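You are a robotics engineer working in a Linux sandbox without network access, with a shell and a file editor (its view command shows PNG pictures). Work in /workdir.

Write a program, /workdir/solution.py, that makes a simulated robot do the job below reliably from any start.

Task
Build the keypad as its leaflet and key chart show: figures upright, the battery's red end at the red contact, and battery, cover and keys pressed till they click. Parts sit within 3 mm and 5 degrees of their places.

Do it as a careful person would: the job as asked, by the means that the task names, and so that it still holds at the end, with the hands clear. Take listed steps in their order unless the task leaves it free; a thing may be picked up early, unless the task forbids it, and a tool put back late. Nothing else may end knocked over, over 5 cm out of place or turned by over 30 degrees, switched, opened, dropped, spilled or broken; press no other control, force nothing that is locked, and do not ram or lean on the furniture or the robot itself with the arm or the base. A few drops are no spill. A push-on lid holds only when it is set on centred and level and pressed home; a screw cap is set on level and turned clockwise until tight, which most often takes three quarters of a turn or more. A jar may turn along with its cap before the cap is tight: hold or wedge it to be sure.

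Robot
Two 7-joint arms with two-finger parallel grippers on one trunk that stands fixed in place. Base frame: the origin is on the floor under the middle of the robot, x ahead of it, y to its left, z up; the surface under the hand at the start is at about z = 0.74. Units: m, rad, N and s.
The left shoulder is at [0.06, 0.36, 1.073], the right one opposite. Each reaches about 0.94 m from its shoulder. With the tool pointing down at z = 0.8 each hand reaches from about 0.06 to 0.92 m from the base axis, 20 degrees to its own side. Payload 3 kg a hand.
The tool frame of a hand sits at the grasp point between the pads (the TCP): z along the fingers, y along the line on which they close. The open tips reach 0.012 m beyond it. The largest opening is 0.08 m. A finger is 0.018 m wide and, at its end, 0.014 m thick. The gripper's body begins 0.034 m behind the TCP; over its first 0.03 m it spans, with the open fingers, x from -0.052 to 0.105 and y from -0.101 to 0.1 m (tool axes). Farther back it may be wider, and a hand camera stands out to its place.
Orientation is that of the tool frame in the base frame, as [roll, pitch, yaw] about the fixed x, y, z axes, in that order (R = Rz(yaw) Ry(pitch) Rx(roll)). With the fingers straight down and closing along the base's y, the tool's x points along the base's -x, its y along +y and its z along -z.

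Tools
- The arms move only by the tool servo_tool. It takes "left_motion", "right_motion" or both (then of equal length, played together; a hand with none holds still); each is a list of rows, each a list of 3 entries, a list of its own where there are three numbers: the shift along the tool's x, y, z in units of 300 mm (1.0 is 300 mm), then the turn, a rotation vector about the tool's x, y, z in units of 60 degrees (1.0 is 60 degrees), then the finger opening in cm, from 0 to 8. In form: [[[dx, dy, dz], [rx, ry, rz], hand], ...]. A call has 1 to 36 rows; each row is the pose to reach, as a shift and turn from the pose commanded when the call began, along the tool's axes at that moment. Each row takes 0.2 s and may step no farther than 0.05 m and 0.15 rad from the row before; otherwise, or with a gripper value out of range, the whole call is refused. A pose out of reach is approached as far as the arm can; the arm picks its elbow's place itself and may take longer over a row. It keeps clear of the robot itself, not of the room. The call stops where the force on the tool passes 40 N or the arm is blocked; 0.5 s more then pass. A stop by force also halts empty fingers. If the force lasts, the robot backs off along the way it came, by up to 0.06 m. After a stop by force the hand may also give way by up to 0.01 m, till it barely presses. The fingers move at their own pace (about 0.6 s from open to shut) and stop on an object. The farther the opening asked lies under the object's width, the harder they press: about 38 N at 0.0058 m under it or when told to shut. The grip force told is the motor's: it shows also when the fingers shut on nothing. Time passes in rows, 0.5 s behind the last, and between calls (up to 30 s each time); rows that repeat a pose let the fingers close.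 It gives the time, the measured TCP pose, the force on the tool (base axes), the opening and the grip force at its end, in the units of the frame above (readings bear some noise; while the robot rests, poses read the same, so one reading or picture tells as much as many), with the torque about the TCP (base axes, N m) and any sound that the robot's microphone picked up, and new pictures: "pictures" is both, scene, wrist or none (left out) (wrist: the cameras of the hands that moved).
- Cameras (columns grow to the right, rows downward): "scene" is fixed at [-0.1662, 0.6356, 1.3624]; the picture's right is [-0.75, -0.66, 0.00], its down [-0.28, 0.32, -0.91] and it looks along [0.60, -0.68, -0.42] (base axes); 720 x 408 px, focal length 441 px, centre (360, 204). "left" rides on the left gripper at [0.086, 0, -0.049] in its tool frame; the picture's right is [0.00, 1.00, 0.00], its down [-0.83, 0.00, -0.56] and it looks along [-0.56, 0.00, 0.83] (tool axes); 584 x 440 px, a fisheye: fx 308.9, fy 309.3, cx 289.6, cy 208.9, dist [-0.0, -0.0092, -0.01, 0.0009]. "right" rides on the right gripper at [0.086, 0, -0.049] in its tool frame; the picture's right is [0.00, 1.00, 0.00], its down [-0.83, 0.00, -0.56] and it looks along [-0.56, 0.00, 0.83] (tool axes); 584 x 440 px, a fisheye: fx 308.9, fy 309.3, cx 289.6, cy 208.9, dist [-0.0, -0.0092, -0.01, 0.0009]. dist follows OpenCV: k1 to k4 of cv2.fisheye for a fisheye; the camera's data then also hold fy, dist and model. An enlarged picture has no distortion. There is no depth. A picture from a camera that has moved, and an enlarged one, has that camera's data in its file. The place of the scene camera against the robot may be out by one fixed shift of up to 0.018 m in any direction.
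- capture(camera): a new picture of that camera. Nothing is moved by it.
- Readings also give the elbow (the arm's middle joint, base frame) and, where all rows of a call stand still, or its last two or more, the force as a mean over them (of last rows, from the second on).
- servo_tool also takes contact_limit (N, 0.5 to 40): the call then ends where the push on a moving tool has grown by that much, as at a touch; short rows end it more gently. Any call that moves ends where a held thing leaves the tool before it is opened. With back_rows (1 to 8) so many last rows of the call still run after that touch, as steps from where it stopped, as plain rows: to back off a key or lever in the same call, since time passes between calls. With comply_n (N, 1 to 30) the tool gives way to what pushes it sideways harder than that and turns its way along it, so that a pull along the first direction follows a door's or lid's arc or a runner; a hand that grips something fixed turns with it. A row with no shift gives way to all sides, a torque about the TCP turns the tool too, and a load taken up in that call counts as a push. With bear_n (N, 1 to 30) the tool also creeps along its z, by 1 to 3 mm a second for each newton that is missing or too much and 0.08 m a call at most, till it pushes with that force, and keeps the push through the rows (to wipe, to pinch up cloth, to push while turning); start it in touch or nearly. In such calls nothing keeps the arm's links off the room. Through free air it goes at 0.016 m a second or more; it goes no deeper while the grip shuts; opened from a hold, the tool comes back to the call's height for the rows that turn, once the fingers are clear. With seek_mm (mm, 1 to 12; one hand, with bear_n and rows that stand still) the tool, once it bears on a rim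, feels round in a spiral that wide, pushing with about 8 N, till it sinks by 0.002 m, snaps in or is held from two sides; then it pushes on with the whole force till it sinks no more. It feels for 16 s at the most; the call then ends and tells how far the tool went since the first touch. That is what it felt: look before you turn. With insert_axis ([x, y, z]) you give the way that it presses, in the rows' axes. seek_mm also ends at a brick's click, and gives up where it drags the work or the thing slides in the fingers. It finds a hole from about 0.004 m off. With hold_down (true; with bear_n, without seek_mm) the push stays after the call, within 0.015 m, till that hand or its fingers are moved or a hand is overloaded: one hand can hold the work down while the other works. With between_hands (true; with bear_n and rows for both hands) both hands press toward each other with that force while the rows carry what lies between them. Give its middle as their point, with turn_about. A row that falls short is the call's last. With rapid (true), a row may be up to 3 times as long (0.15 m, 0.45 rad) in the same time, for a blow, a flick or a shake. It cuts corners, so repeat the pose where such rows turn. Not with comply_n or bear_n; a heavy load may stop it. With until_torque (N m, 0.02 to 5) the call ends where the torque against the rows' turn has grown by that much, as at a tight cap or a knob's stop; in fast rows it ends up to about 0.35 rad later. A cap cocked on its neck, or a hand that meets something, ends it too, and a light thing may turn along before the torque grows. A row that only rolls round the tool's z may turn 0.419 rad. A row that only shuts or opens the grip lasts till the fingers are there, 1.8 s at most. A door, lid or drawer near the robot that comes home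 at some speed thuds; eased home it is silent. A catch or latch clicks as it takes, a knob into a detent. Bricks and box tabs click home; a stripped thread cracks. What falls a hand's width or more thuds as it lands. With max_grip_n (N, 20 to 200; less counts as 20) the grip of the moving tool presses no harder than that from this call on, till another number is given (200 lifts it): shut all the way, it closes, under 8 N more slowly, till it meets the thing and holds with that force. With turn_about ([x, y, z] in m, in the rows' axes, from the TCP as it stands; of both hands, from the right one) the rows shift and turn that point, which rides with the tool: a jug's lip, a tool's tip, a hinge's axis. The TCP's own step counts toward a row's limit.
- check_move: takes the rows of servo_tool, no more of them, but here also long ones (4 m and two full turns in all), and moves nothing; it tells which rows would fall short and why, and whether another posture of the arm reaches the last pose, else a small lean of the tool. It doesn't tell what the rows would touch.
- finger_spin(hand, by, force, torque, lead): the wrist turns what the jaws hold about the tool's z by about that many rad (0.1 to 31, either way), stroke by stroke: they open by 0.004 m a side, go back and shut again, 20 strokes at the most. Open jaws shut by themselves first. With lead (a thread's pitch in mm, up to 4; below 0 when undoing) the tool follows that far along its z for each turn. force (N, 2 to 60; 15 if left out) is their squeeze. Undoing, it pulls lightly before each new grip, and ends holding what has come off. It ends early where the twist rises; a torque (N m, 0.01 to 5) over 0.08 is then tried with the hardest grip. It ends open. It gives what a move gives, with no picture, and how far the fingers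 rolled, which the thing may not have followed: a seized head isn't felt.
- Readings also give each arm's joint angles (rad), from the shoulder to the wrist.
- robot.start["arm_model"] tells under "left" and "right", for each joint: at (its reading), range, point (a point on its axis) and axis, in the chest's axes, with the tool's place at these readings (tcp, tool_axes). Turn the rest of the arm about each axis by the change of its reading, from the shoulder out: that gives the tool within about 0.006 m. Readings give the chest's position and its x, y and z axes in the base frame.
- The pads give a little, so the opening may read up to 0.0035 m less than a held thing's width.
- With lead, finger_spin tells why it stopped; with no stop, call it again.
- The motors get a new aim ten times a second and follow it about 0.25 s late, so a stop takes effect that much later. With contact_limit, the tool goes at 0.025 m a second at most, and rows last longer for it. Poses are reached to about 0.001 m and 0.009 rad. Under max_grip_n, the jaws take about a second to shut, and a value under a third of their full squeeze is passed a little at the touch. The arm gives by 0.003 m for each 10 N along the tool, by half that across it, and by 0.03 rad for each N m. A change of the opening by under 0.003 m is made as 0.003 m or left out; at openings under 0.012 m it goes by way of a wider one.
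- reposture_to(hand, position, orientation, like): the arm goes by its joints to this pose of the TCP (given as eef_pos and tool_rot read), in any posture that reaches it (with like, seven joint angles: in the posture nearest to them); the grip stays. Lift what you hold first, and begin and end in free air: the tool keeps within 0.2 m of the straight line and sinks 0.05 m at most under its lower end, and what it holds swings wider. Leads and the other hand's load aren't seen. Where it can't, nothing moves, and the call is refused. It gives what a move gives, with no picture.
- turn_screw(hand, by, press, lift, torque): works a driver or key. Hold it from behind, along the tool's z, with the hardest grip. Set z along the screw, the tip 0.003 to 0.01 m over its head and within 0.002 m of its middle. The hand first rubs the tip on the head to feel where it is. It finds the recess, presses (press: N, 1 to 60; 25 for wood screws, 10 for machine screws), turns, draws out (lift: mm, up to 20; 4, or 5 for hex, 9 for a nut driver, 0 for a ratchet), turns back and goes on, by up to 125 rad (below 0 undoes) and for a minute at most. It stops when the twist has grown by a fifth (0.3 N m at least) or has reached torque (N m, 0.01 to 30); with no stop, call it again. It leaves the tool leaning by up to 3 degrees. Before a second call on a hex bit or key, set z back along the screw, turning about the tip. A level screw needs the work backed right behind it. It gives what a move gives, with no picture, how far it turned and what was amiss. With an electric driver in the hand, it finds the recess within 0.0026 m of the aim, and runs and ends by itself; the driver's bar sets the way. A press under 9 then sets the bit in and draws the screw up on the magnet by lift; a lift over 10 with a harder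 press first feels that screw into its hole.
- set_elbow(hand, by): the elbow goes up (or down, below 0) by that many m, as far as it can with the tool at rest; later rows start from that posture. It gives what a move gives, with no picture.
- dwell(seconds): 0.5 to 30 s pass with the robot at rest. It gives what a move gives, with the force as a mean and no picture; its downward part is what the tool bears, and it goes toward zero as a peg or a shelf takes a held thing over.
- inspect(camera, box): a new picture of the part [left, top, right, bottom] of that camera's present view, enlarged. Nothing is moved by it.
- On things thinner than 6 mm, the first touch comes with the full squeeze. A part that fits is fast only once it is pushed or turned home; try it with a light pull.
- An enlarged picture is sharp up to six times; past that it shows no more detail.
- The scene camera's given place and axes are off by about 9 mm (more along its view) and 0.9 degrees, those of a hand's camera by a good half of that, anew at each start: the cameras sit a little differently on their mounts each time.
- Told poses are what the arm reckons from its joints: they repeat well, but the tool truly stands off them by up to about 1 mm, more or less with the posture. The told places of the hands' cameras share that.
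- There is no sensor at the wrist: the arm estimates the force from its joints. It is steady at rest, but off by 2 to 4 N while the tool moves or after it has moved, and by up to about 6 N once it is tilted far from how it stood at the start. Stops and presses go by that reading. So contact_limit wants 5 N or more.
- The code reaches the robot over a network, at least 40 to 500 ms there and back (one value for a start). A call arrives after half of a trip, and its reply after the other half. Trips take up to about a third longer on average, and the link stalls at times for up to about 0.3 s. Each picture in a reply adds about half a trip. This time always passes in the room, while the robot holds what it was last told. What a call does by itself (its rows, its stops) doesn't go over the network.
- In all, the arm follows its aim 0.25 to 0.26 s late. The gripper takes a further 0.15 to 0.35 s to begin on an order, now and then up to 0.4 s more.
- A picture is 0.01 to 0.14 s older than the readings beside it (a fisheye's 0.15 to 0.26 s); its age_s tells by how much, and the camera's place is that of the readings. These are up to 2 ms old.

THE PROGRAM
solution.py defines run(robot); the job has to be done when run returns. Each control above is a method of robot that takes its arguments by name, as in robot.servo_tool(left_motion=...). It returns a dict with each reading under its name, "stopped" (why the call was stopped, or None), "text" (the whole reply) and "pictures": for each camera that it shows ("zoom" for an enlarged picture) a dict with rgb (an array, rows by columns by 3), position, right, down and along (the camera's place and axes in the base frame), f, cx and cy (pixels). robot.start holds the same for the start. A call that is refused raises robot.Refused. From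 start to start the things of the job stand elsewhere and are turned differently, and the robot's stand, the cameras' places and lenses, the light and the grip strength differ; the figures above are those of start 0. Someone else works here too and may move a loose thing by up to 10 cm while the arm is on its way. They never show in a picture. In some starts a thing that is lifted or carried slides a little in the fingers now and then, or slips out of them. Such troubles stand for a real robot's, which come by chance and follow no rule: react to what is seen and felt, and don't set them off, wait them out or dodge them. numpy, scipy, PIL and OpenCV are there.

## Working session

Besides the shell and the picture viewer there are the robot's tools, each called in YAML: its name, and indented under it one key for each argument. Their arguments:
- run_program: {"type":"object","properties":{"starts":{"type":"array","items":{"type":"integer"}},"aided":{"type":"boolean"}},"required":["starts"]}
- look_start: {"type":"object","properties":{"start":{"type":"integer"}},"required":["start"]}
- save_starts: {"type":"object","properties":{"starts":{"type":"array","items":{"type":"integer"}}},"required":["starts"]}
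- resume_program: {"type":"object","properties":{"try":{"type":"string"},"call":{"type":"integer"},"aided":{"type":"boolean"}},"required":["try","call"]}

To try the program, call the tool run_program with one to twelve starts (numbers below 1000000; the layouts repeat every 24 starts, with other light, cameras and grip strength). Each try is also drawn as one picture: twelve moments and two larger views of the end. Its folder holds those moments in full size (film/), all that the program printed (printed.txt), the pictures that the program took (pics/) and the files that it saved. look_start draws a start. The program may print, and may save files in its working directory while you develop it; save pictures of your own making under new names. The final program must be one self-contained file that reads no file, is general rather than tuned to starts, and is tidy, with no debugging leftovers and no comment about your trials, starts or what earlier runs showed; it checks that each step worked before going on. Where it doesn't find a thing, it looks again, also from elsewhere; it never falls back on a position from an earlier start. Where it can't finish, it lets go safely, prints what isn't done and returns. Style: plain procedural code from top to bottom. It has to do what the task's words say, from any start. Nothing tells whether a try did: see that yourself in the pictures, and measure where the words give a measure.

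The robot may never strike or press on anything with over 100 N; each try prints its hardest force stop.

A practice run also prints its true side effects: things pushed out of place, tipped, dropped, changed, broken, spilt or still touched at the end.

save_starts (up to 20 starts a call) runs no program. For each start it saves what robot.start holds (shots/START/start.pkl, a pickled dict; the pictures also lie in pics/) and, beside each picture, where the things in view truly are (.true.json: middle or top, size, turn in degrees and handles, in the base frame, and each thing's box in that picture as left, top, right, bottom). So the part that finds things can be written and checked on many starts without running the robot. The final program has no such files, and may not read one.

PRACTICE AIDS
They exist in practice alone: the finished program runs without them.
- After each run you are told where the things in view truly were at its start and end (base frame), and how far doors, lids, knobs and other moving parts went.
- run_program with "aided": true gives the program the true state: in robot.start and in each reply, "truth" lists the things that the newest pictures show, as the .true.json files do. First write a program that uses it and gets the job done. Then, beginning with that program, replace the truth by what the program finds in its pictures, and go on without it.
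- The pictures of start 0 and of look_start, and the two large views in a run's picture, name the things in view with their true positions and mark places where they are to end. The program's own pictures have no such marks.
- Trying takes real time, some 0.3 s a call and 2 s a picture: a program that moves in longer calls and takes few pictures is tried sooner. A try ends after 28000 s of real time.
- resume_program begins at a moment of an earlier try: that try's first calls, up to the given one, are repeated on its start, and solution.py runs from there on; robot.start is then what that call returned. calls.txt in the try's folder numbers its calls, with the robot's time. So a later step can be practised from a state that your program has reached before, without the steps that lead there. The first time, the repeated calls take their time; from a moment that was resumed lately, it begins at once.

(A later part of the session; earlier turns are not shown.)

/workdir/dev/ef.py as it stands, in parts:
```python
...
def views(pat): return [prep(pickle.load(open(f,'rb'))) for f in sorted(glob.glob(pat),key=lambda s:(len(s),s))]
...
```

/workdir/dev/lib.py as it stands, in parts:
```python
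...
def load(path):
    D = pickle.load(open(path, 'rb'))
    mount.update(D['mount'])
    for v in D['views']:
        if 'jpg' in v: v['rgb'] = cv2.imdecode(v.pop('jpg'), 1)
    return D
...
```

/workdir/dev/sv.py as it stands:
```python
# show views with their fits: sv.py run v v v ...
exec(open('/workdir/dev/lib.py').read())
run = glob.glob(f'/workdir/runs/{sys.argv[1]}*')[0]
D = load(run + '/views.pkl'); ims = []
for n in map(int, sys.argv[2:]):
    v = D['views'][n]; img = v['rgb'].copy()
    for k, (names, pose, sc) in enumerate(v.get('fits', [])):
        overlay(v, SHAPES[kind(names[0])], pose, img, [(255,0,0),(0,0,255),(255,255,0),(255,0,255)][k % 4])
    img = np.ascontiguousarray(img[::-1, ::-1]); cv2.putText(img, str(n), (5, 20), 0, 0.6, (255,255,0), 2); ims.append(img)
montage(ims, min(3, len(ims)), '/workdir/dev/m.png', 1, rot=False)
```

```bash
cd /workdir && grep -v "~" runs/033_start48/log.txt | sed -n '28,90p' | cut -c1-200
```

```text
[ 103    252s] take_stock (board)
[ 125    304s]  = locate_big (cover) None <[ 814.2 -116.   748.6] [-0. -0. -0.]>sc [0.82] v45err [-0.8 -1.  -0.4] [-0.2 -0.  -0. ] tilt 0
[ 127    307s]  = locate_big (case) None <[739.3  54.  748.8] [ 0.  0. -0.]>sc [0.91] v46err [-0.7 -1.  -0.2] [ 0.2  0.3 -0. ] tilt 0
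[ 130    316s]  = locate_big (board) None <[636.  289.7 748.6] [ 0.  0. -0.]>sc [0.69, 0.68] v47err [-0.  -0.3 -0.4] [ 0.1  0.  -0.1] tilt 0
[ 130    316s] pick (board, {hand: left, grip: <[56.1 -0.  23.6] [180.  -0.  13.]>, width: 53.80, opening: 60.80, cost: 0.45})
[ 134    330s]  = look_again (left, board) None <[635.9 289.6 748.8] [-0.  0.  0.]>sc [0.59, 0.6] v48err [-0.1 -0.4 -0.2] [-0.1  0.3  0. ] tilt 0
[ 143    344s] place (left, 53.80)
[ 146    352s]  = watch (right, left, <[55.5  0.3 23.2] [-179.    0.  -13.]>) 1.15 [-0.71  0.46 53.7   0.17 -0.2   0.22]sc [0.73, 0.91] v49err [-0.7 -0.5 -1.5] [0.2 0.  0.2] tilt 0
[ 154    362s]  = watch (right, left, <[55.5  0.3 23.2] [-179.    0.  -13.]>) 1.58 [-0.28  0.87 14.08  0.05  0.05 -0.45]sc [0.73, 0.93] v50err [-1.1 -1.4 -0.9] [-0.2  0.4 -0.4] tilt 0
[ 158    366s]  = watch (right, left, <[55.5  0.3 23.2] [-179.    0.  -13.]>) 0.40 [-0.22  0.25 13.55  0.04  0.02  0.04]sc [0.72, 0.92] v51err [-1.2 -0.9 -1.4] [-0.2  0.3  0. ] tilt 0
[ 165    384s] = look_at_seat (board, left) None [ 0.5  -0.47 -1.12 -0.27 -0.24 -0.01]sc [0.91, 0.67, 0.67] v52err [ 0.2  0.2 -0.7] [-0.2 -0.1 -0.1] tilt 0
[ 165    384s] set_aside (battery)
[ 165    384s]  pick (battery, {hand: right, grip: <[ 0.  -3.5 10.6] [-101. -101.  -42.]>, width: 14.00, opening: 21.00, cost: 1.66})
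[ 170    400s]   = look_again (right, battery) None <[665.  137.6 754.7] [  -2.    3. -117.]>sc [0.71] v53err [ 0.  -1.4 -1.3] [ 1.2  2.4 -0.6] tilt 0
[ 178    414s]  put_down (right, <[600.8 131.8 767.7] [151. -40.  64.]>, 21.00)
[ 182    423s] pick (battery, {hand: left, grip: <[-0.  -0.   7.9] [-127. -127.   -0.]>, width: 14.00, opening: 21.00, cost: 1.08})
[ 187    440s]  = look_again (left, battery) None <[604.9 130.1 756.5] [   0.   -0. -120.]>sc [0.86] v54err [ 0.9 -0.9  0.5] [-0.1 -0.2  0.4] tilt 0
[ 194    453s] place (left, 14.00)
[ 196    458s]  = watch (left, left, <[ 0.2 -0.2  7.7] [127. 127.   0.]>) 1.11 [ 0.42 -0.89 50.42 -0.48  0.05 -0.39]sc [0.72, 0.69, 0.69] v55err [0.  0.5 0.4] [-0.6  0.  -0.4] tilt 1
[ 202    466s]  = watch (left, left, <[ 0.2 -0.2  7.7] [127. 127.   0.]>) 0.64 [ 0.49  0.1  14.56 -0.1  -0.05  0.31]sc [0.76, 0.74] v56err [-0.2  0.5  0.3] [-0.1 -0.   0.4] tilt 0
[ 206    470s]  = watch (left, left, <[ 0.2 -0.2  7.7] [127. 127.   0.]>) 0.34 [ 0.1   0.11 13.48  0.28 -0.13  0.45]sc [0.7, 0.77] v57err [-0.5  0.7  0.2] [0.2 0.  0.4] tilt 0
[ 207    473s]    * servo_tool  ['heard: snap'] {'left': ([752.9, 54.7, 778.7], 12.5)}
[ 210    478s] = look_at_seat (battery, left) None clicked
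[ 210    478s] set_aside (7)
[ 210    478s]  pick (7, {hand: left, grip: <[0.  0.  7.8] [127. 127.  -0.]>, width: 24.92, opening: 32.92, cost: 1.36})
[ 213    489s]   = look_again (left, 7) None <[849.2 349.4 756.4] [   0.    1. -154.]>sc [0.9] v58err [ 0.2 -0.6  0.4] [ 0.5 -0.2 -0.3] tilt 0
[ 218    499s]  put_down (left, <[604.  130.  765.1] [  0. 180.  -0.]>, 32.92)
[ 225    514s]   = examine_key ([604.4 129.7 756.3]) (7, <[604.3 130.6 756.6] [-0. -0. 90.]>) sc [0.99, 0.99] v59 err [-0.7 -0.4  0.6] [-0.1 -0.4 -0.1] tilt 0
[ 225    514s] set_aside (1)
[ 225    514s]  pick (1, {hand: left, grip: <[-1.8  0.  10.5] [-176.   -0.  -40.]>, width: 25.89, opening: 33.89, cost: 1.68})
[ 228    526s]   = look_again (left, 1) None <[861.3  61.6 756.6] [-0. -0. 32.]>sc [0.99] v60err [ 0.3 -0.4  0.6] [-0.1 -0.3 -0.2] tilt 0
[ 233    536s]  put_down (left, <[874.1 130.  767.8] [-175.   -0.  -40.]>, 33.89)
[ 239    547s]   = examine_key ([876.6 130.3 756.3]) (1, <[876.8 130.8 756.6] [-0. -0. 26.]>) sc [1.0, 1.0] v61 err [ 0.8 -0.2  0.6] [-0.2 -0.3 -0.2] tilt 0
[ 239    547s] pick (C, {hand: left, grip: <[-0.1  0.   7.8] [  0. 180.   0.]>, width: 20.00, opening: 27.00, cost: 1.12})
[ 241    552s]  = look_again (left, C) None <[837.5 309.8 756.3] [   1.    0. -125.]>sc [0.91] v62err [ 0.5 -0.2  0.3] [ 0.8 -0.7 -0.3] tilt 0
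[ 253    573s] !! C DROPPED at [796.  73. 822.] case [739.  55.] sc [] v62
Looking again: C DROPPED at [796.  73. 822.] case [739.  55.].
[ 255    579s] take_stock (C)
[ 276    636s]  = locate_big (cover) None <[ 814.3 -116.4  748.1] [-0. -0. -0.]>sc [0.82] v71err [-0.7 -1.4 -0.9] [-0.2 -0.1 -0.1] tilt 0
[ 278    639s]  = locate_big (case) None <[739.5  53.7 748.7] [ 0.  0. -0.]>sc [0.95] v72err [-0.5 -1.3 -0.3] [ 0.2  0.3 -0.1] tilt 0
[ 280    642s]  = locate_big (board) None <[741.4  53.4 758.9] [ 0.  0. -0.]>sc [0.64, 0.65] v73err [-0.6 -0.6 -1.1] [ 0.1  0.3 -0.1] tilt 0
[ 289    670s]  = examine_key ([770.  252.  756.3]) (None, None) sc [0.29, 0.31, 0.5, 0.29] v76 
[ 291    678s]  = examine_key ([770.  196.  756.3]) (None, None) sc [0.27, 0.34, 0.39] v77 
[ 299    701s]  = examine_key ([860.  254.  756.3]) (None, None) sc [0.33, 0.39, 0.43, 0.3] v80 
[ 305    721s]  = examine_key ([770.  224.  756.3]) (None, None) sc [0.18, 0.18, 0.46, 0.26] v83 
[ 312    744s]  = examine_key ([860.  196.  756.3]) (None, None) sc [0.29, 0.24, 0.44, 0.3] v86 
[ 314    751s]  = examine_key ([862.  216.  756.3]) (None, None) sc [0.19, 0.2, 0.39] v87 
[ 316    756s]  = examine_key ([622.  386.  756.3]) (None, None) sc [0.15, 0.15, 0.33] v88 
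[ 322    774s]  = examine_key ([636.  438.  756.3]) (None, None) sc [0.18, 0.18, 0.55, 0.28] v91 
[ 331    804s]  = examine_key ([ 550.  -280.   756.3]) (None, None) sc [0.22, 0.24, 0.46, 0.21] v94 
[ 334    817s]  = examine_key ([784.  310.  756.3]) (None, None) sc [0.16, 0.11, 0.29] v95 
[ 336    822s]  = examine_key ([764.  310.  756.3]) (None, None) sc [0.24, 0.2, 0.26] v96 
[ 338    826s]  = examine_key ([784.  346.  756.3]) (None, None) sc [0.17, 0.11, 0.31] v97 
[ 340    830s]  = examine_key ([764.  346.  756.3]) (None, None) sc [0.22, 0.2, 0.29] v98 
[ 342    836s]  = examine_key ([584.  382.  756.3]) (None, None) sc [0.26, 0.29, 0.31] v99 
[ 342    836s] !! C has not been found sc [] v99
Looking again: C has not been found.
[ 345    845s] take_stock (C)
[ 366    898s]  = locate_big (cover) None <[ 814.4 -116.3  748.3] [-0. -0. -0.]>sc [0.8] v108err [-0.6 -1.3 -0.7] [-0.1 -0.1 -0.1] tilt 0
[ 368    902s]  = locate_big (case) None <[739.4  54.1 748.7] [ 0.  0. -0.]>sc [0.94] v109err [-0.6 -0.9 -0.3] [ 0.1  0.3 -0. ] tilt 0
[ 370    905s]  = locate_big (board) None <[741.2  53.5 759.1] [ 0.  0. -0.]>sc [0.64, 0.64] v110err [-0.8 -0.5 -0.9] [ 0.   0.3 -0.1] tilt 0
[ 379    933s]  = examine_key ([770.  252.  756.4]) (None, None) sc [0.28, 0.3, 0.48, 0.27] v113 
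[ 381    940s]  = examine_key ([770.  196.  756.4]) (None, None) sc [0.25, 0.34, 0.39] v114 
```

```bash
cd /workdir && grep -v "~" runs/033_start48/log.txt | grep -v "examine_key.*None, None" | grep -v locate_big | sed -n '68,125p' | cut -c1-190; python3 dev/sv.py 033_start48 63 64 68 69 72 73
```

```text
[ 526   1378s] take_stock (C)
[ 613   1634s] !! C has not been found sc [] v212
Looking again: C has not been found.
[ 615   1643s] take_stock (C)
[ 699   1892s] !! C has not been found sc [] v247
Looking again: C has not been found.
[ 701   1900s] take_stock (=)
[ 726   1959s]  = examine_key ([596.  204.  756.4]) (=, <[595.7 204.2 755.4] [-0.  0. 27.]>) sc [0.96, 0.96] v259 err [-0.3 -0.8 -0.6] [-0.   0.1  0.3] tilt 0
[ 769   2088s] pick (cover, {hand: right, grip: <[-7.6  0.  25.6] [ -0. 172.   0.]>, width: 62.20, opening: 72.20, cost: 0.44})
[ 773   2103s]  = look_again (right, cover) None <[ 814.5 -116.3  748.4] [-0. -0. -0.]>sc [0.76] v278err [-0.5 -1.3 -0.6] [-0.  -0.2 -0.1] tilt 0
[ 782   2117s] place (right, 62.20)
[ 785   2124s]  = watch (left, right, <[-8.   0.6 25.1] [ -0. 172.  -0.]>) 1.10 [-0.73  0.4  35.83 -0.26  0.27  0.17]sc [0.98, 0.8, 0.81] v279err [0.1 0.3 1.8] [0.3 0.3 0.2] tilt 0
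[ 790   2131s]  = watch (left, right, <[-8.   0.6 25.1] [ -0. 172.  -0.]>) 0.55 [ 0.44 -0.27 10.62  0.16 -1.81 -0.03]sc [0.99, 0.75, 0.75] v280err [ 0.3 -0.5  4.4] [ 0.7 -2.1  0.1] tilt 2
[ 790   2131s]     SLID cover [-0.09  2.03  2.83] tilt 2 open 61.2 seen [-1.04  1.57 -1.51]
[ 791   2133s]    * servo_tool 5 (right hand): the force on the tool changed by as much as  [] {'right': ([732.0, 53.7, 810.7], 61.2)}
[ 794   2137s]  = watch (left, right, <[-8.   0.6 25.1] [ -0. 172.  -0.]>) 2.35 [ 1.51 -0.72 35.63  0.17 -5.02  0.23]sc [0.98, 0.98, 0.8, 0.8] v281err [1.3 0.7 8. ] [ 0.7 -5.   0.3] tilt 5
[ 794   2137s]     SLID cover [-0.14  1.55  5.51] tilt 5 open 61.2 seen [-2.43  2.26 -2.24]
[ 800   2145s]  = watch (left, right, <[-8.   0.6 25.1] [ -0. 172.  -0.]>) 1.52 [ 0.65  0.76  9.79 -0.28 -2.62 -0.27]sc [0.35, 0.98, 0.82, 0.83] v282err [0.3 0.5 5.5] [ 0.2 -3.1 -0.1] tilt 3
[ 800   2145s]     SLID cover [-2.53  2.04  2.78] tilt 3 open 61.2 seen [-3.07  2.44 -2.75]
[ 804   2150s]  = watch (left, right, <[-8.   0.6 25.1] [ -0. 172.  -0.]>) 1.27 [ 0.88 -0.22  9.15 -0.24 -2.12  0.2 ]sc [0.34, 0.98, 0.91] v283err [0.5 0.6 4.2] [ 0.2 -2.6  0.4] tilt 2
[ 804   2150s]     SLID cover [-3.74  1.66  1.67] tilt 2 open 61.2 seen [-4.18  2.21 -2.49]
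[ 807   2153s]  = watch (left, right, <[-8.   0.6 25.1] [ -0. 172.  -0.]>) 0.31 [-0.16 -0.23  9.98 -0.03 -1.11  0.02]sc [0.35, 0.99, 0.92] v284err [0.3 0.6 3.1] [ 0.5 -1.6  0.2] tilt 1
[ 807   2153s]     SLID cover [-3.8   1.27  0.59] tilt 1 open 61.2 seen [-3.95  1.87 -2.5 ]
[ 807   2153s]  !! cover has slid too far in the fingers sc [] v284
Looking again: cover has slid too far in the fingers.
[ 809   2159s] put_down (right, <[ 833.8 -108.6  776.8] [-180.   -0.   -9.]>, 69.20)
[ 817   2183s] take_stock (cover)
[ 905   2439s] set_aside (cover)
[ 905   2439s]  pick (cover, {hand: right, grip: <[-5.7 -0.  26.5] [-178.    0.   27.]>, width: 62.20, opening: 72.20, cost: 1.51})
[ 908   2452s]   = look_again (right, cover) None <[ 826.2 -109.1  748.7] [  1.   0. 180.]>sc [0.73] v323err [-0.8 -1.1 -0.3] [-0.   0.3 -0.2] tilt 0
[ 917   2466s]  put_down (right, <[ 830.8 -105.2  776.8] [-82. 143.  12.]>, 72.20)
[ 921   2476s] pick (cover, {hand: right, grip: <[-22.5  -1.9  27.1] [-113.  113.   25.]>, width: 39.20, opening: 46.20, cost: 1.47})
[ 923   2482s]  = look_again (right, cover) None <[ 827.5 -109.2  748.4] [  -0.    1. -120.]>sc [0.7] v324err [-0.5 -1.2 -0.6] [ 0.3  0.5 -0.1] tilt 0
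[ 932   2496s] place (right, 39.20)
[ 936   2507s]  = watch (left, right, <[-22.4  -1.2  27.3] [-113.  113.   25.]>) 1.60 [-1.32  0.66 35.6  -0.06 -0.19  0.08]sc [0.88, 0.83] v325err [-0.3  0.7  1.5] [ 0.3 -0.4  0.2] tilt 0
[ 942   2514s]  = watch (left, right, <[-22.4  -1.2  27.3] [-113.  113.   25.]>) 0.83 [ 0.79  0.12  9.84  2.08 -0.82 -0.03]sc [0.87, 0.97] v326err [-0.4  0.4  3.3] [ 2.4 -0.9 -0. ] tilt 2
[ 942   2514s]     SLID cover [-1.18 -0.81  2.75] tilt 2 open 38.0 seen [-2.97 -0.44 -0.1 ]
[ 943   2517s]    * servo_tool 5 (right hand): the force on the tool changed by as much as  [] {'right': ([717.2, 52.4, 812.7], 38.4)}
[ 946   2522s]  = watch (left, right, <[-22.4  -1.2  27.3] [-113.  113.   25.]>) 1.68 [ 0.09  0.5  36.26  3.49 -2.51 -0.61]sc [0.9, 0.92, 0.83] v327err [0.1 0.5 8. ] [ 3.8 -2.8 -0.5] tilt 5
[ 946   2522s]     SLID cover [-0.51 -1.14  5.59] tilt 5 open 38.4 seen [-4.22 -1.03 -1.53]
[ 954   2532s]  = watch (left, right, <[-22.4  -1.2  27.3] [-113.  113.   25.]>) 1.27 [ 0.07  0.39 10.77  2.77 -0.63 -0.48]sc [0.37, 0.96, 0.82] v328err [0.2 1.3 4.2] [ 3.1 -1.  -0.3] tilt 3
[ 954   2532s]     SLID cover [-2.55 -1.21  1.66] tilt 3 open 38.4 seen [-5.24 -1.19 -1.86]
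[ 958   2536s]  = watch (left, right, <[-22.4  -1.2  27.3] [-113.  113.   25.]>) 2.00 [ 0.29  0.98 10.6   3.61 -0.9  -0.55]sc [0.43, 0.93, 0.87] v329err [0.4 0.8 5.9] [ 4.  -1.2 -0.4] tilt 4
[ 958   2536s]     SLID cover [-3.32 -1.16  3.38] tilt 4 open 38.4 seen [-5.86 -1.18 -2.02]
[ 962   2540s]  = watch (left, right, <[-22.4  -1.2  27.3] [-113.  113.   25.]>) 3.23 [ 0.5   1.43 10.07  8.03 -1.47 -0.71]sc [0.31, 0.89, 0.87] v330err [-0.3  1.2 10.3] [ 8.4 -1.7  0.3] til
[ 962   2540s]     SLID cover [-4.13 -2.68  6.95] tilt 9 open 38.4 seen [-7.72 -1.43 -2.65]
[ 966   2545s]  = watch (left, right, <[-22.4  -1.2  27.3] [-113.  113.   25.]>) 2.13 [ 0.71  0.67 10.68  3.93 -0.73 -0.72]sc [0.39, 0.95, 0.87] v331err [-0.1  1.4  5.9] [ 4.3 -0.9  0.3] til
[ 966   2545s]     SLID cover [-6.35 -2.44  2.47] tilt 4 open 38.4 seen [-8.37 -1.59 -3.19]
[ 967   2548s]    * servo_tool 2 (right hand): the held thing left the tool; the commanded pose is now the measured one [] {'right': ([721.5, 54.2, 812.9], 7.6)}
[ 967   2548s]  !! cover slipped out of the right hand sc [] v331
Looking again: cover slipped out of the right hand.
[ 971   2562s] take_stock (cover)
[ 983   2593s]    * servo_tool  ['heard: thud'] {'right': ([695.6, -118.6, 1077.0], 79.4)}
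[ 995   2623s]   !! the cover is not to be seen sc [0.2, 0.22, 0.19] v341
Looking again: the cover is not to be seen.
[ 997   2634s] take_stock (cover)
[1019   2688s]   !! the cover is not to be seen sc [0.17, 0.15, 0.13] v351
Looking again: the cover is not to be seen.
```

View /workdir/dev/m.png

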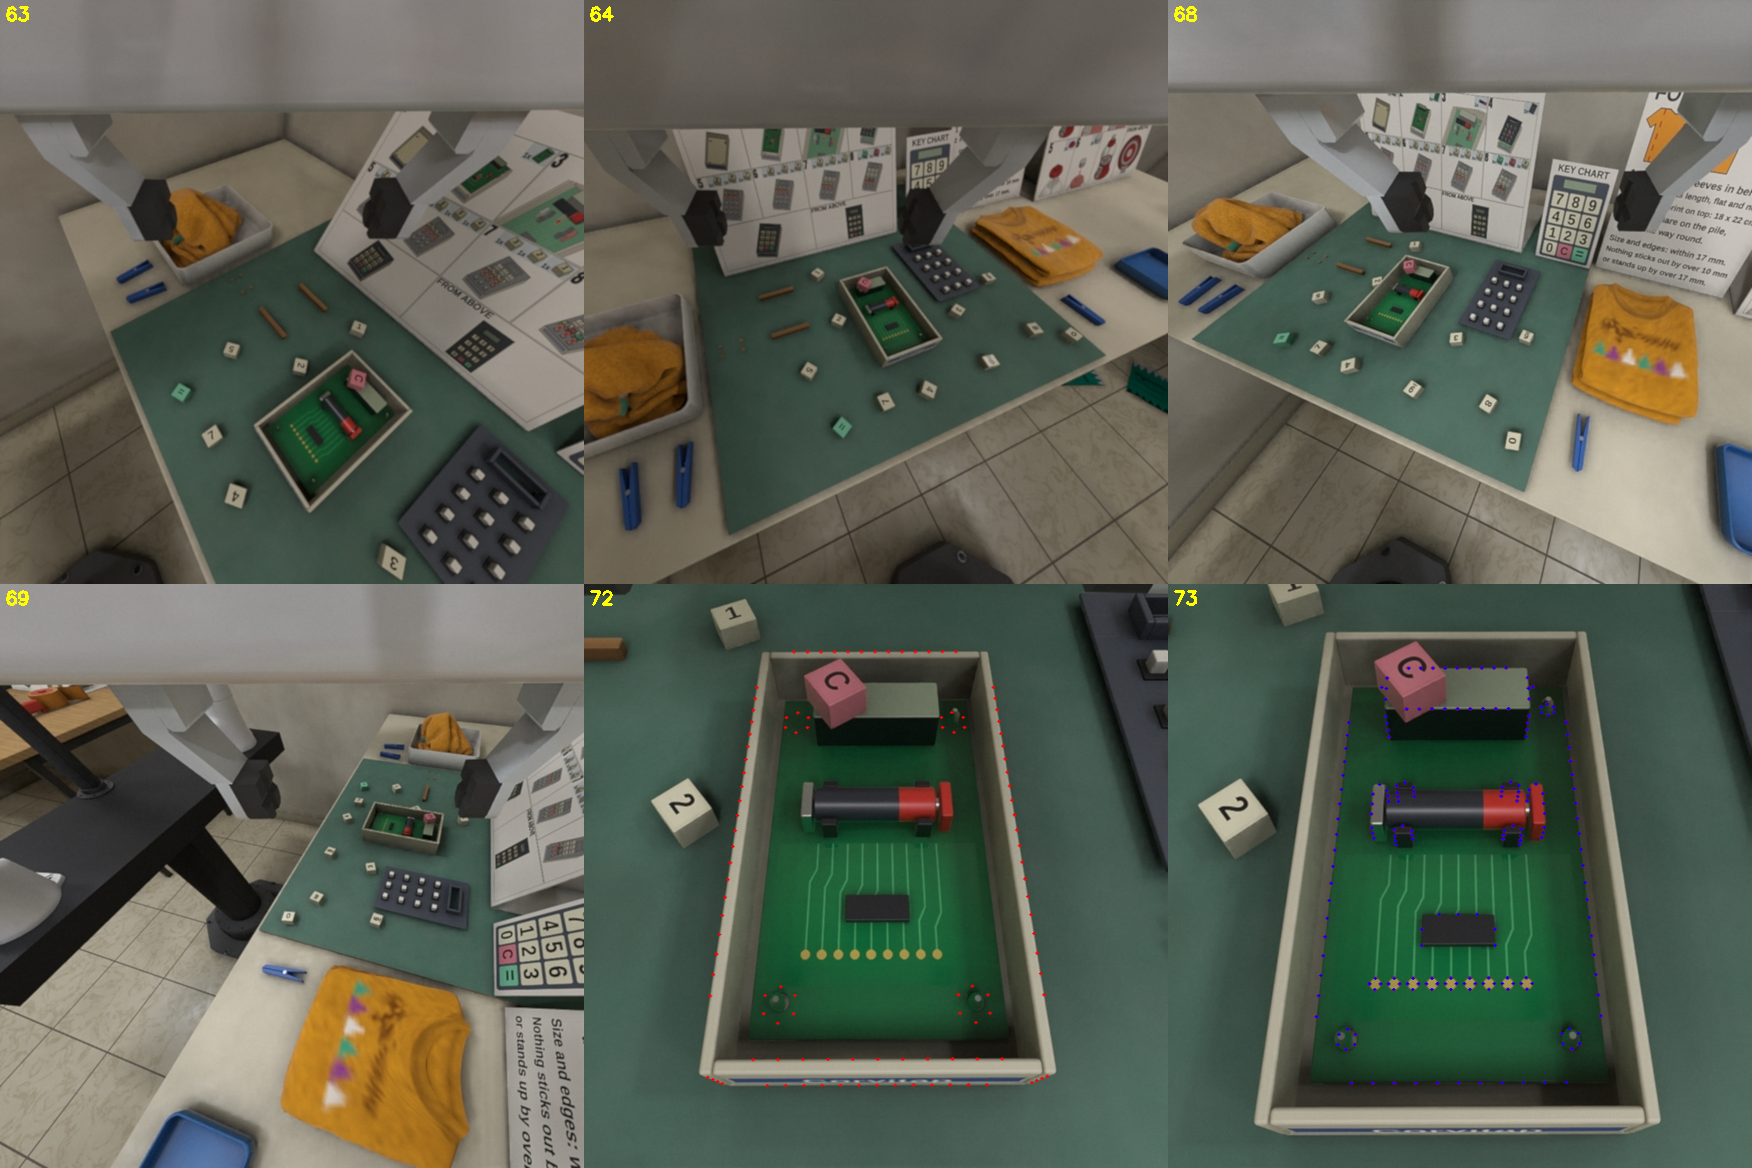

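```bash
cd /workdir && grep -v "~" runs/033_start50/log.txt | grep -n "" | sed -n '/5 DROPPED/,$p' | grep -v "examine_key.*756\..\]) (None, None" | head -48 | cut -c1-200; python3 dev/sv.py 033_start50 108 109 113 114 116 117
```

```text
130:[ 482    881s]  !! 5 DROPPED at [ 713. -124.  823.] case [ 739. -143.] sc [] v107
131:Looking again: 5 DROPPED at [ 713. -124.  823.] case [ 739. -143.].
132:[ 484    886s] take_stock (5)
133:[ 506    935s]  = locate_big (cover) None <[ 740.3 -144.8  779.7] [-0. -0. -0.]>sc [0.71] v116err [0.3 0.2 0.7] [-0.  -0.3 -0.1] tilt 0
134:[ 513    952s]  = examine_key ([ 704.  -128.   801.7]) (None, None) sc [0.36, 0.38, 0.53, 0.36] v119 
135:[ 520    975s]  = examine_key ([ 704.  -130.   801.7]) (None, None) sc [0.35, 0.39, 0.55, 0.25] v122 
153:[ 592   1191s] !! 5 has not been found sc [] v153
154:Looking again: 5 has not been found.
155:[ 594   1200s] take_stock (5)
156:[ 615   1244s]  = locate_big (cover) None <[ 740.1 -145.   779.7] [ 0. -0. -0.]>sc [0.71] v162err [0.1 0.  0.7] [ 0.  -0.2 -0.1] tilt 0
157:[ 621   1260s]  = examine_key ([ 704.  -128.   801.7]) (None, None) sc [0.32, 0.33, 0.54, 0.37] v165 
158:[ 628   1283s]  = examine_key ([ 704.  -132.   801.7]) (None, None) sc [0.45, 0.51, 0.54, 0.24] v168 
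179:[ 724   1576s] !! 5 has not been found sc [] v206
180:Looking again: 5 has not been found.
181:[ 726   1588s] take_stock (5)
182:[ 748   1637s]  = locate_big (cover) None <[ 740.6 -145.1  779.5] [-0. -0. -0.]>sc [0.7] v215err [ 0.6 -0.1  0.5] [-0.1 -0.4 -0. ] tilt 0
183:[ 755   1654s]  = examine_key ([ 704.  -126.   801.5]) (None, None) sc [0.35, 0.37, 0.55, 0.27] v218 
184:[ 762   1678s]  = examine_key ([ 704.  -130.   801.5]) (None, None) sc [0.35, 0.4, 0.54, 0.25] v221 
188:[ 788   1766s]     * servo_tool 18 (left hand): the arm was blocked; the commanded pose is now the measured one [] {'left': ([435.9, 430.0, 1053.8], 80.0)}
201:[ 833   1884s] !! 5 has not been found sc [] v249
202:Looking again: 5 has not been found.
203:[ 835   1892s] take_stock (5)
204:[ 856   1938s]  = locate_big (cover) None <[ 740.5 -145.1  779.7] [-0. -0. -0.]>sc [0.72] v258err [ 0.5 -0.1  0.7] [-0.  -0.3 -0. ] tilt 0
205:[ 863   1954s]  = examine_key ([ 704.  -128.   801.7]) (None, None) sc [0.36, 0.41, 0.6, 0.25] v261 
206:[ 870   1978s]  = examine_key ([ 704.  -130.   801.7]) (None, None) sc [0.35, 0.42, 0.53, 0.28] v264 
223:[ 929   2146s] !! 5 has not been found sc [] v288
224:Looking again: 5 has not been found.
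225:[ 931   2153s] take_stock (5)
226:[ 951   2194s]  = locate_big (cover) None <[ 740.2 -145.   779.7] [ 0. -0. -0.]>sc [0.69] v297err [ 0.2 -0.   0.7] [ 0.1 -0.3 -0.1] tilt 0
227:[ 957   2210s]  = examine_key ([ 704.  -128.   801.7]) (None, None) sc [0.34, 0.34, 0.5, 0.28] v300 
228:[ 964   2232s]  = examine_key ([ 704.  -132.   801.7]) (None, None) sc [0.44, 0.5, 0.54, 0.25] v303 
247:[1026   2411s] !! 5 has not been found sc [] v329
248:Looking again: 5 has not been found.
249:[1028   2422s] take_stock (5)
250:[1050   2471s]  = locate_big (cover) None <[ 740.3 -144.6  779.7] [ 0. -0. -0.]>sc [0.71] v338err [0.3 0.4 0.7] [ 0.2 -0.3 -0. ] tilt 0
251:[1056   2486s]  = examine_key ([ 704.  -128.   801.7]) (5, <[ 703.7 -131.1  800.4] [ 29.  33. -86.]>) sc [0.35, 0.38, 0.6, 0.78] v341 err [-0.3 -0.1  0.4] [39.2  2.9 -0.8] tilt 40
252:[1056   2486s] set_aside (5)
253:[1056   2486s]  pick (5, {hand: right, grip: <[-9.3  0.  13.7] [177.  -0.  32.]>, width: 29.64, opening: 37.64, cost: 0.28})
254:[1059   2503s]   = look_again (right, 5) None <[ 703.6 -131.2  800.7] [ 29.  33. -87.]>sc [0.92] v342err [-0.4 -0.2  0.7] [39.5  3.1 -1.8] tilt 40
255:[1066   2512s]   !! the fingers did not shut on 5 sc [] v342
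256:Looking again: the fingers did not shut on 5.
257:[1069   2518s] take_stock (5)
258:[1092   2567s]  = locate_big (cover) None <[ 740.1 -144.7  779.6] [ 0. -0.  0.]>sc [0.71] v351err [0.1 0.3 0.6] [ 0.1 -0.4  0. ] tilt 0
259:[1099   2584s]  = examine_key ([ 710.  -134.   801.6]) (5, <[ 713.6 -132.2  798.8] [  5.  13. -91.]>) sc [0.5, 0.55, 0.94, 0.67] v354 err [-0.4 -0.2 -0.2] [11.   5.1 -1. ] tilt 13
260:[1099   2584s] set_aside (5)
261:[1099   2584s]  pick (5, {hand: right, grip: <[-0.   0.4 16.6] [ 116. -116.   21.]>, width: 18.00, opening: 25.00, cost: 2.98})
262:[1102   2600s]   = look_again (right, 5) None <[ 713.6 -132.3  799.1] [  5.  13. -91.]>sc [0.95] v355err [-0.4 -0.3  0.1] [11.   5.  -0.9] tilt 13
263:[1109   2608s]  put_down (right, <[652.4   2.  774.4] [   0. -160.   -0.]>, 25.00)
```

View /workdir/dev/m.png

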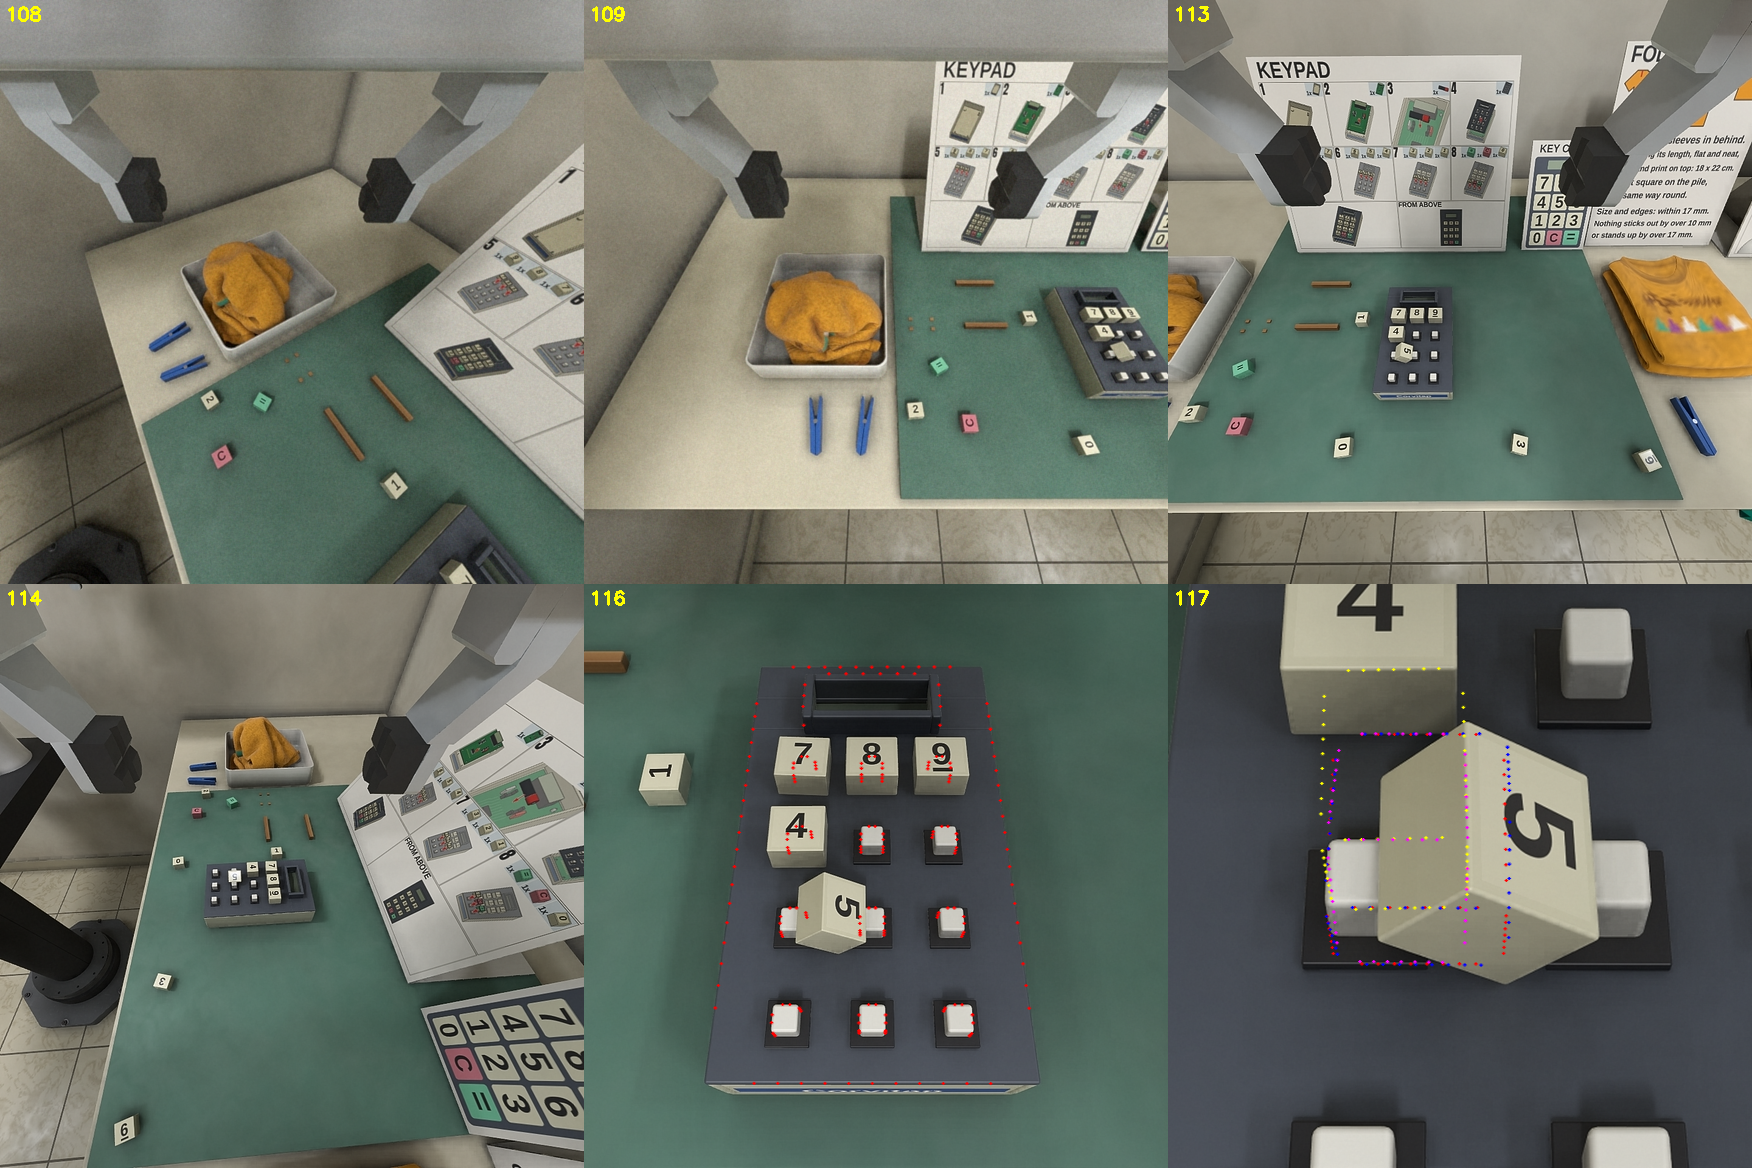

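```bash
cd /workdir && sed -n '/^\[ 77[0-9]/,/^\[ 80[0-9]/p' runs/033_start50/log.txt | cut -c1-200 | head; sed -n 785,791p runs/033_start50/calls.txt | cut -c1-300; grep -c "blocked" runs/03*/log.txt | grep -v ":0"; ls runs/033_start50 runs/033_start50/film; grep -B3 -A6 "no clear way" runs/033_start62/log.txt | cut -c1-200 | head -20
```

```text
[ 770   1703s]  = examine_key ([770.   52.  756.8]) (None, None) sc [0.25, 0.37, 0.48, 0.23] v224 
[ 777   1732s]     ~ servo_tool left swivel 57 [-0.07  1.27  0.88  0.98 -1.    1.04 -2.68] [820.  63. 847.] dt 1
[ 781   1737s]  = examine_key ([862.   54.  756.8]) (None, None) sc [0.33, 0.35, 0.52, 0.36] v227 
[ 787   1757s]  = examine_key ([770.   -2.  756.8]) (None, None) sc [0.33, 0.37, 0.44, 0.31] v230 
[ 788   1766s]     * servo_tool 18 (left hand): the arm was blocked; the commanded pose is now the measured one [] {'left': ([435.9, 430.0, 1053.8], 80.0)}
[ 801   1804s]  = examine_key ([862.   -4.  756.8]) (None, None) sc [0.27, 0.3, 0.47, 0.41, 0.33] v234 
785 1752.3 s inspect
786 1756.6 s servo_tool
787 1756.7 s inspect
788 1765.5 s servo_tool
789 1767.1 s set_elbow
790 1771.5 s servo_tool
791 1771.6 s inspect
runs/031_start36/log.txt:1
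runs/033_start50/log.txt:1
runs/033_start50:
calls.txt
film
film.png
log.txt
pics
printed.txt
solution.py
views.pkl

runs/033_start50/film:
00_0s.png
01_65s.png
02_166s.png
03_272s.png
04_427s.png
05_811s.png
06_1004s.png
07_1376s.png
08_1703s.png
09_2107s.png
10_2884s.png
11_3050s.png
[ 210    437s]   = examine_key ([604.7   2.5 756.6]) (8, <[605.5   2.  756.4] [-0. -0. 48.]>) sc [0.94, 0.94] v62 err [ 0.5 -0.   0.4] [ 0.1 -0.4 -0.5] tilt 0
[ 210    437s] pick (5, {hand: left, grip: <[ 0.  -0.   7.8] [-127. -127.   -0.]>, width: 18.00, opening: 25.00, cost: 1.26})
[ 213    447s]  = look_again (left, 5) None <[606.  263.8 756.7] [ -0.  -0. 120.]>sc [0.97] v63err [ 0.  -0.2  0.7] [ 0.2 -0.3 -0.4] tilt 0
[ 222    459s] !! no clear way for the left hand sc [] v63
Looking again: no clear way for the left hand.
[ 223    461s] put_down (left, <[604.  -61.7 765. ] [  -0. -180.    0.]>, 25.70)
[ 229    474s]  = examine_key ([604.1 -62.  756.6]) (5, <[603.9 -61.7 756.6] [-0. -0. 90.]>) sc [0.99, 1.0] v64 err [-0.1  0.3  0.6] [ 0.1 -0.2  0.3] tilt 0
[ 230    478s] take_stock (5)
[ 252    529s]  = locate_big (cover) None <[ 796.5 -230.8  749.3] [-0. -0. 80.]>sc [0.72] v73err [ 0.5 -0.8  0.3] [ 0.1 -0.3 -0.2] tilt 0
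[ 254    532s]  = locate_big (case) None <[740.2 -45.6 749.6] [ 0. -0.  0.]>sc [0.96] v74err [ 0.2 -0.6  0.6] [ 0.1 -0.   0.1] tilt 0
[ 256    534s]  = locate_big (board) None <[741.8 -45.9 760.1] [-0.  0.  0.]>sc [0.77] v75err [ 0.8 -0.9  0.1] [-0.1  0.1  0. ] tilt 0
```

```bash
cd /workdir && grep -B3 -A3 "blocked" runs/031_start36/log.txt | cut -c1-220; python3 - <<'E'
import pickle, numpy as np
np.set_printoptions(precision=2, suppress=True)
D = pickle.load(open('runs/033_start50/views.pkl','rb'))
for n in range(225, 235):
    v = D['views'][n]; print(n, v['hand'], v['tool'][:3,3].round(), v['tool'][:3,0].round(2), v['tool'][:3,2].round(2))
E
```

```text
[  84    195s] pick (board, {hand: left, grip: <[55.5  0.  24.5] [  0. 163.  -0.]>, width: 53.80, opening: 60.80, cost: 1.00})
[  88    208s]  = look_again (left, board) None <[815.6 174.7 759.9] [-0.  0. -0.]>sc [0.73] v35err [-0.4 -0.3  0.9] [-0.3  0.1 -0.2] tilt 0
[  94    217s] place (left, 53.80)
[  96    224s]    * servo_tool 13 (left hand): the arm was blocked (arm near the other arm); the commanded pose is now the measured one [] {'right': ([635.5, -161.1, 1028.0], 79.7)}
[  97    224s]  = watch (right, left, <[55.8 -0.  24.4] [ -0. 163.  -0.]>) 3.47 [ 2.28  2.53 51.28  0.09  0.39 -0.05]sc [0.66, 0.84] v36err [ 1.7  2.9 -3.2] [ 0.2  0.3 -0.1] tilt 0
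[  97    224s]     SLID board [-0.23 -2.6  -1.49] tilt 0 open 53.5 seen [-1.    0.31  2.03]
[ 102    230s]  = watch (right, left, <[55.8 -0.  24.4] [ -0. 163.  -0.]>) 1.02 [-0.1   0.76 13.86  0.64 -0.3  -0.17]sc [0.72, 0.88] v37err [ 1.4 -0.1 -0.6] [ 0.5 -0.3 -0.2] tilt 1
225 left [838.  50. 854.] [-0.92  0.   -0.39] [ 0.39  0.   -0.92]
226 left [821.  62. 848.] [ 0.95 -0.25  0.2 ] [ 0.2  -0.05 -0.98]
227 left [806.  27. 838.] [0.8  0.46 0.39] [ 0.34  0.19 -0.92]
228 left [753.  -4. 855.] [ 0.97  0.26 -0.  ] [-0. -0. -1.]
229 left [766.  -0. 845.] [-0.7   0.69 -0.19] [ 0.14 -0.13 -0.98]
230 left [770.  -5. 845.] [-0.7  -0.69 -0.2 ] [ 0.15  0.14 -0.98]
231 right [828.  -0. 860.] [-0.92 -0.   -0.39] [ 0.39  0.   -0.92]
232 right [814.  11. 854.] [ 0.89 -0.24  0.39] [ 0.38 -0.1  -0.92]
233 right [817. -16. 853.] [0.89 0.24 0.39] [ 0.37  0.11 -0.92]
234 right [838. -21. 860.] [-0.68 -0.62 -0.39] [ 0.29  0.27 -0.92]
```

```bash
cd /workdir && sed -n 92,99p runs/031_start36/calls.txt; cat > /tmp/probe.py <<'E'

def run(robot):
    np.set_printoptions(precision=3, suppress=True, linewidth=200)
    print(robot.start['text'])
    print(robot.dwell(seconds=1)['text'])
E
cat src/p*.py /tmp/probe.py > solution.py; python3 - <<'E'
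import pickle, numpy as np
np.set_printoptions(precision=2, suppress=True)
D = pickle.load(open('runs/031_start36/views.pkl','rb'))
for n in (35, 36, 37):
    v = D['views'][n]
    for t, _ in v['hands']: print(n, v['hand'], t[:3,3].round(1), t[:3,0].round(2), t[:3,2].round(2))
E
```

```text
92 214.0 s servo_tool
93 215.3 s servo_tool
94 216.9 s servo_tool
95 219.9 s servo_tool
96 223.9 s servo_tool
97 224.1 s inspect
98 225.2 s servo_tool
99 226.2 s servo_tool
35 left [872.4 174.3 828.4] [-0.96  0.01 -0.29] [ 0.29 -0.01 -0.96]
35 left [ 429.9 -439.4 1059.2] [-1. -0. -0.] [ 0. -0. -1.]
36 right [798.2   6.6 837.3] [-0.96 -0.   -0.28] [ 0.28 -0.   -0.96]
36 right [ 635.5 -161.1 1028. ] [-0.58 -0.73 -0.35] [ 0.21  0.28 -0.94]
37 right [795.8   4.4 800.7] [-0.96  0.   -0.29] [ 0.29  0.   -0.96]
37 right [ 635.  -160.6 1029.4] [-0.58 -0.73 -0.35] [ 0.21  0.28 -0.94]
```

resume_program:
  try: "031_start36"
  call: 96
  aided: true

```text
start 36: the program ran to its end; ended at 226 s after 1 calls; force stops 0; side effects: np board is still touched; picture: runs/034_start36/film.png
truly, at the start (base frame, m): circuit board middle [0.816, 0.175, 0.77], turned -90.0 degrees; battery cell middle [0.712, 0.259, 0.756], turned -142.0 degrees; keypad cover middle [0.815, -0.165, 0.76], turned -90.0 degrees; seven key cap middle [0.823, 0.264, 0.756], turned -59.0 degrees; eight key cap middle [0.753, -0.076, 0.756], turned -142.0 degrees; nine key cap middle [0.605, 0.034, 0.756], turned 155.0 degrees; four key cap middle [0.8, -0.26, 0.756], turned -48.0 degrees; five key cap middle [0.913, 0.168, 0.756], turned 89.0 degrees; six key cap middle [0.57, -0.142, 0.756], turned -159.0 degrees; one key cap middle [0.607, -0.091, 0.756], turned -168.0 degrees;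 two key cap middle [0.608, 0.139, 0.756], turned -160.0 degrees; three key cap middle [0.89, -0.062, 0.756], turned -129.0 degrees; zero key cap middle [0.635, -0.135, 0.756], turned -88.0 degrees; clear key cap middle [0.713, 0.142, 0.756], turned 152.0 degrees; total key cap middle [0.589, 0.085, 0.756], turned -30.0 degrees; peg middle [0.62, -0.37, 0.746], turned 5.0 degrees
truly, at the end (base frame, m): circuit board middle [0.742, 0.005, 0.826], turned -90.0 degrees; battery cell middle [0.712, 0.259, 0.756], turned -142.0 degrees; keypad cover middle [0.815, -0.165, 0.76], turned -90.0 degrees; seven key cap middle [0.823, 0.264, 0.756], turned -59.0 degrees; eight key cap middle [0.753, -0.076, 0.756], turned -142.0 degrees; nine key cap middle [0.605, 0.034, 0.756], turned 155.0 degrees; four key cap middle [0.8, -0.26, 0.756], turned -48.0 degrees; five key cap middle [0.913, 0.168, 0.756], turned 89.0 degrees; six key cap middle [0.57, -0.142, 0.756], turned -159.0 degrees; one key cap middle [0.607, -0.091, 0.756], turned -168.0 degrees; two key cap middle [0.608, 0.139, 0.756], turned -160.0 degrees; three key cap middle [0.89, -0.062, 0.756], turned -129.0 degrees; zero key cap middle [0.635, -0.135, 0.756], turned -88.0 degrees; clear key cap middle [0.713, 0.142, 0.756], turned 152.0 degrees; total key cap middle [0.589, 0.085, 0.756], turned -30.0 degrees; keypad case middle [0.74, 0.005, 0.767], turned -90.0 degrees
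time_s: 223.9
left_eef_pos: [0.7983, 0.0064, 0.8374]
left_tool_rot: [-3.14, 0.283, -3.138]
left_wrist_force: [-0.3, -0.2, -1.0]
left_ft_torque: [0.03, -0.15, 0.17]
left_opening: 0.0535
left_grasp_force: 28.5
left_joint angles: [0.81, 1.147, -0.569, 1.084, 0.508, 0.791, 0.29]
left_elbow: [0.311, 0.162, 1.1399]
right_eef_pos: [0.6356, -0.1612, 1.028]
right_tool_rot: [3.135, 0.356, -2.244]
right_wrist_force: [-0.5, 0.1, 2.8]
right_ft_torque: [-0.17, 0.07, 0.02]
right_opening: 0.0797
right_grasp_force: 0.0
right_joint angles: [-0.342, 0.133, 0.658, 2.147, 0.215, 0.609, -0.759]
right_elbow: [0.177, -0.3479, 1.3781]
right joints allow a turn about the tool's z of: [2.793, -3.665]
chest position: [0.0003, -0.0002, 1.0731]
chest axes: [[1.0, 0.0001, -0.0004], [-0.0001, 1.0, 0.0003], [0.0004, -0.0003, 1.0]]
stops so far: 1
stopped in row 13 (left hand): the arm was blocked (arm near the other arm); the commanded pose is now the measured one
time_s: 225.6
left_eef_pos: [0.7979, 0.0045, 0.8393]
left_tool_rot: [-3.136, 0.286, -3.14]
left_wrist_force: [-1.7, -0.8, 1.0]
left_mean force: [-1.58, -0.74, 0.91]
left_ft_torque: [0.04, -0.18, 0.09]
left_opening: 0.0535
left_grasp_force: 28.7
left_joint angles: [0.812, 1.145, -0.569, 1.084, 0.508, 0.787, 0.29]
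left_elbow: [0.3098, 0.1608, 1.14]
right_eef_pos: [0.635, -0.1611, 1.0293]
right_tool_rot: [3.136, 0.358, -2.243]
right_wrist_force: [-1.0, 0.0, 2.1]
right_mean force: [-0.97, 0.1, 2.06]
right_ft_torque: [-0.08, 0.04, -0.02]
right_opening: 0.0797
right_grasp_force: 0.1
right_joint angles: [-0.344, 0.131, 0.658, 2.147, 0.218, 0.609, -0.761]
right_elbow: [0.177, -0.3479, 1.3781]
chest position: [-0.0002, 0.0001, 1.0731]
chest axes: [[1.0, 0.0, 0.0], [0.0, 1.0, 0.0], [0.0, 0.0, 1.0]]
stops so far: 1
```

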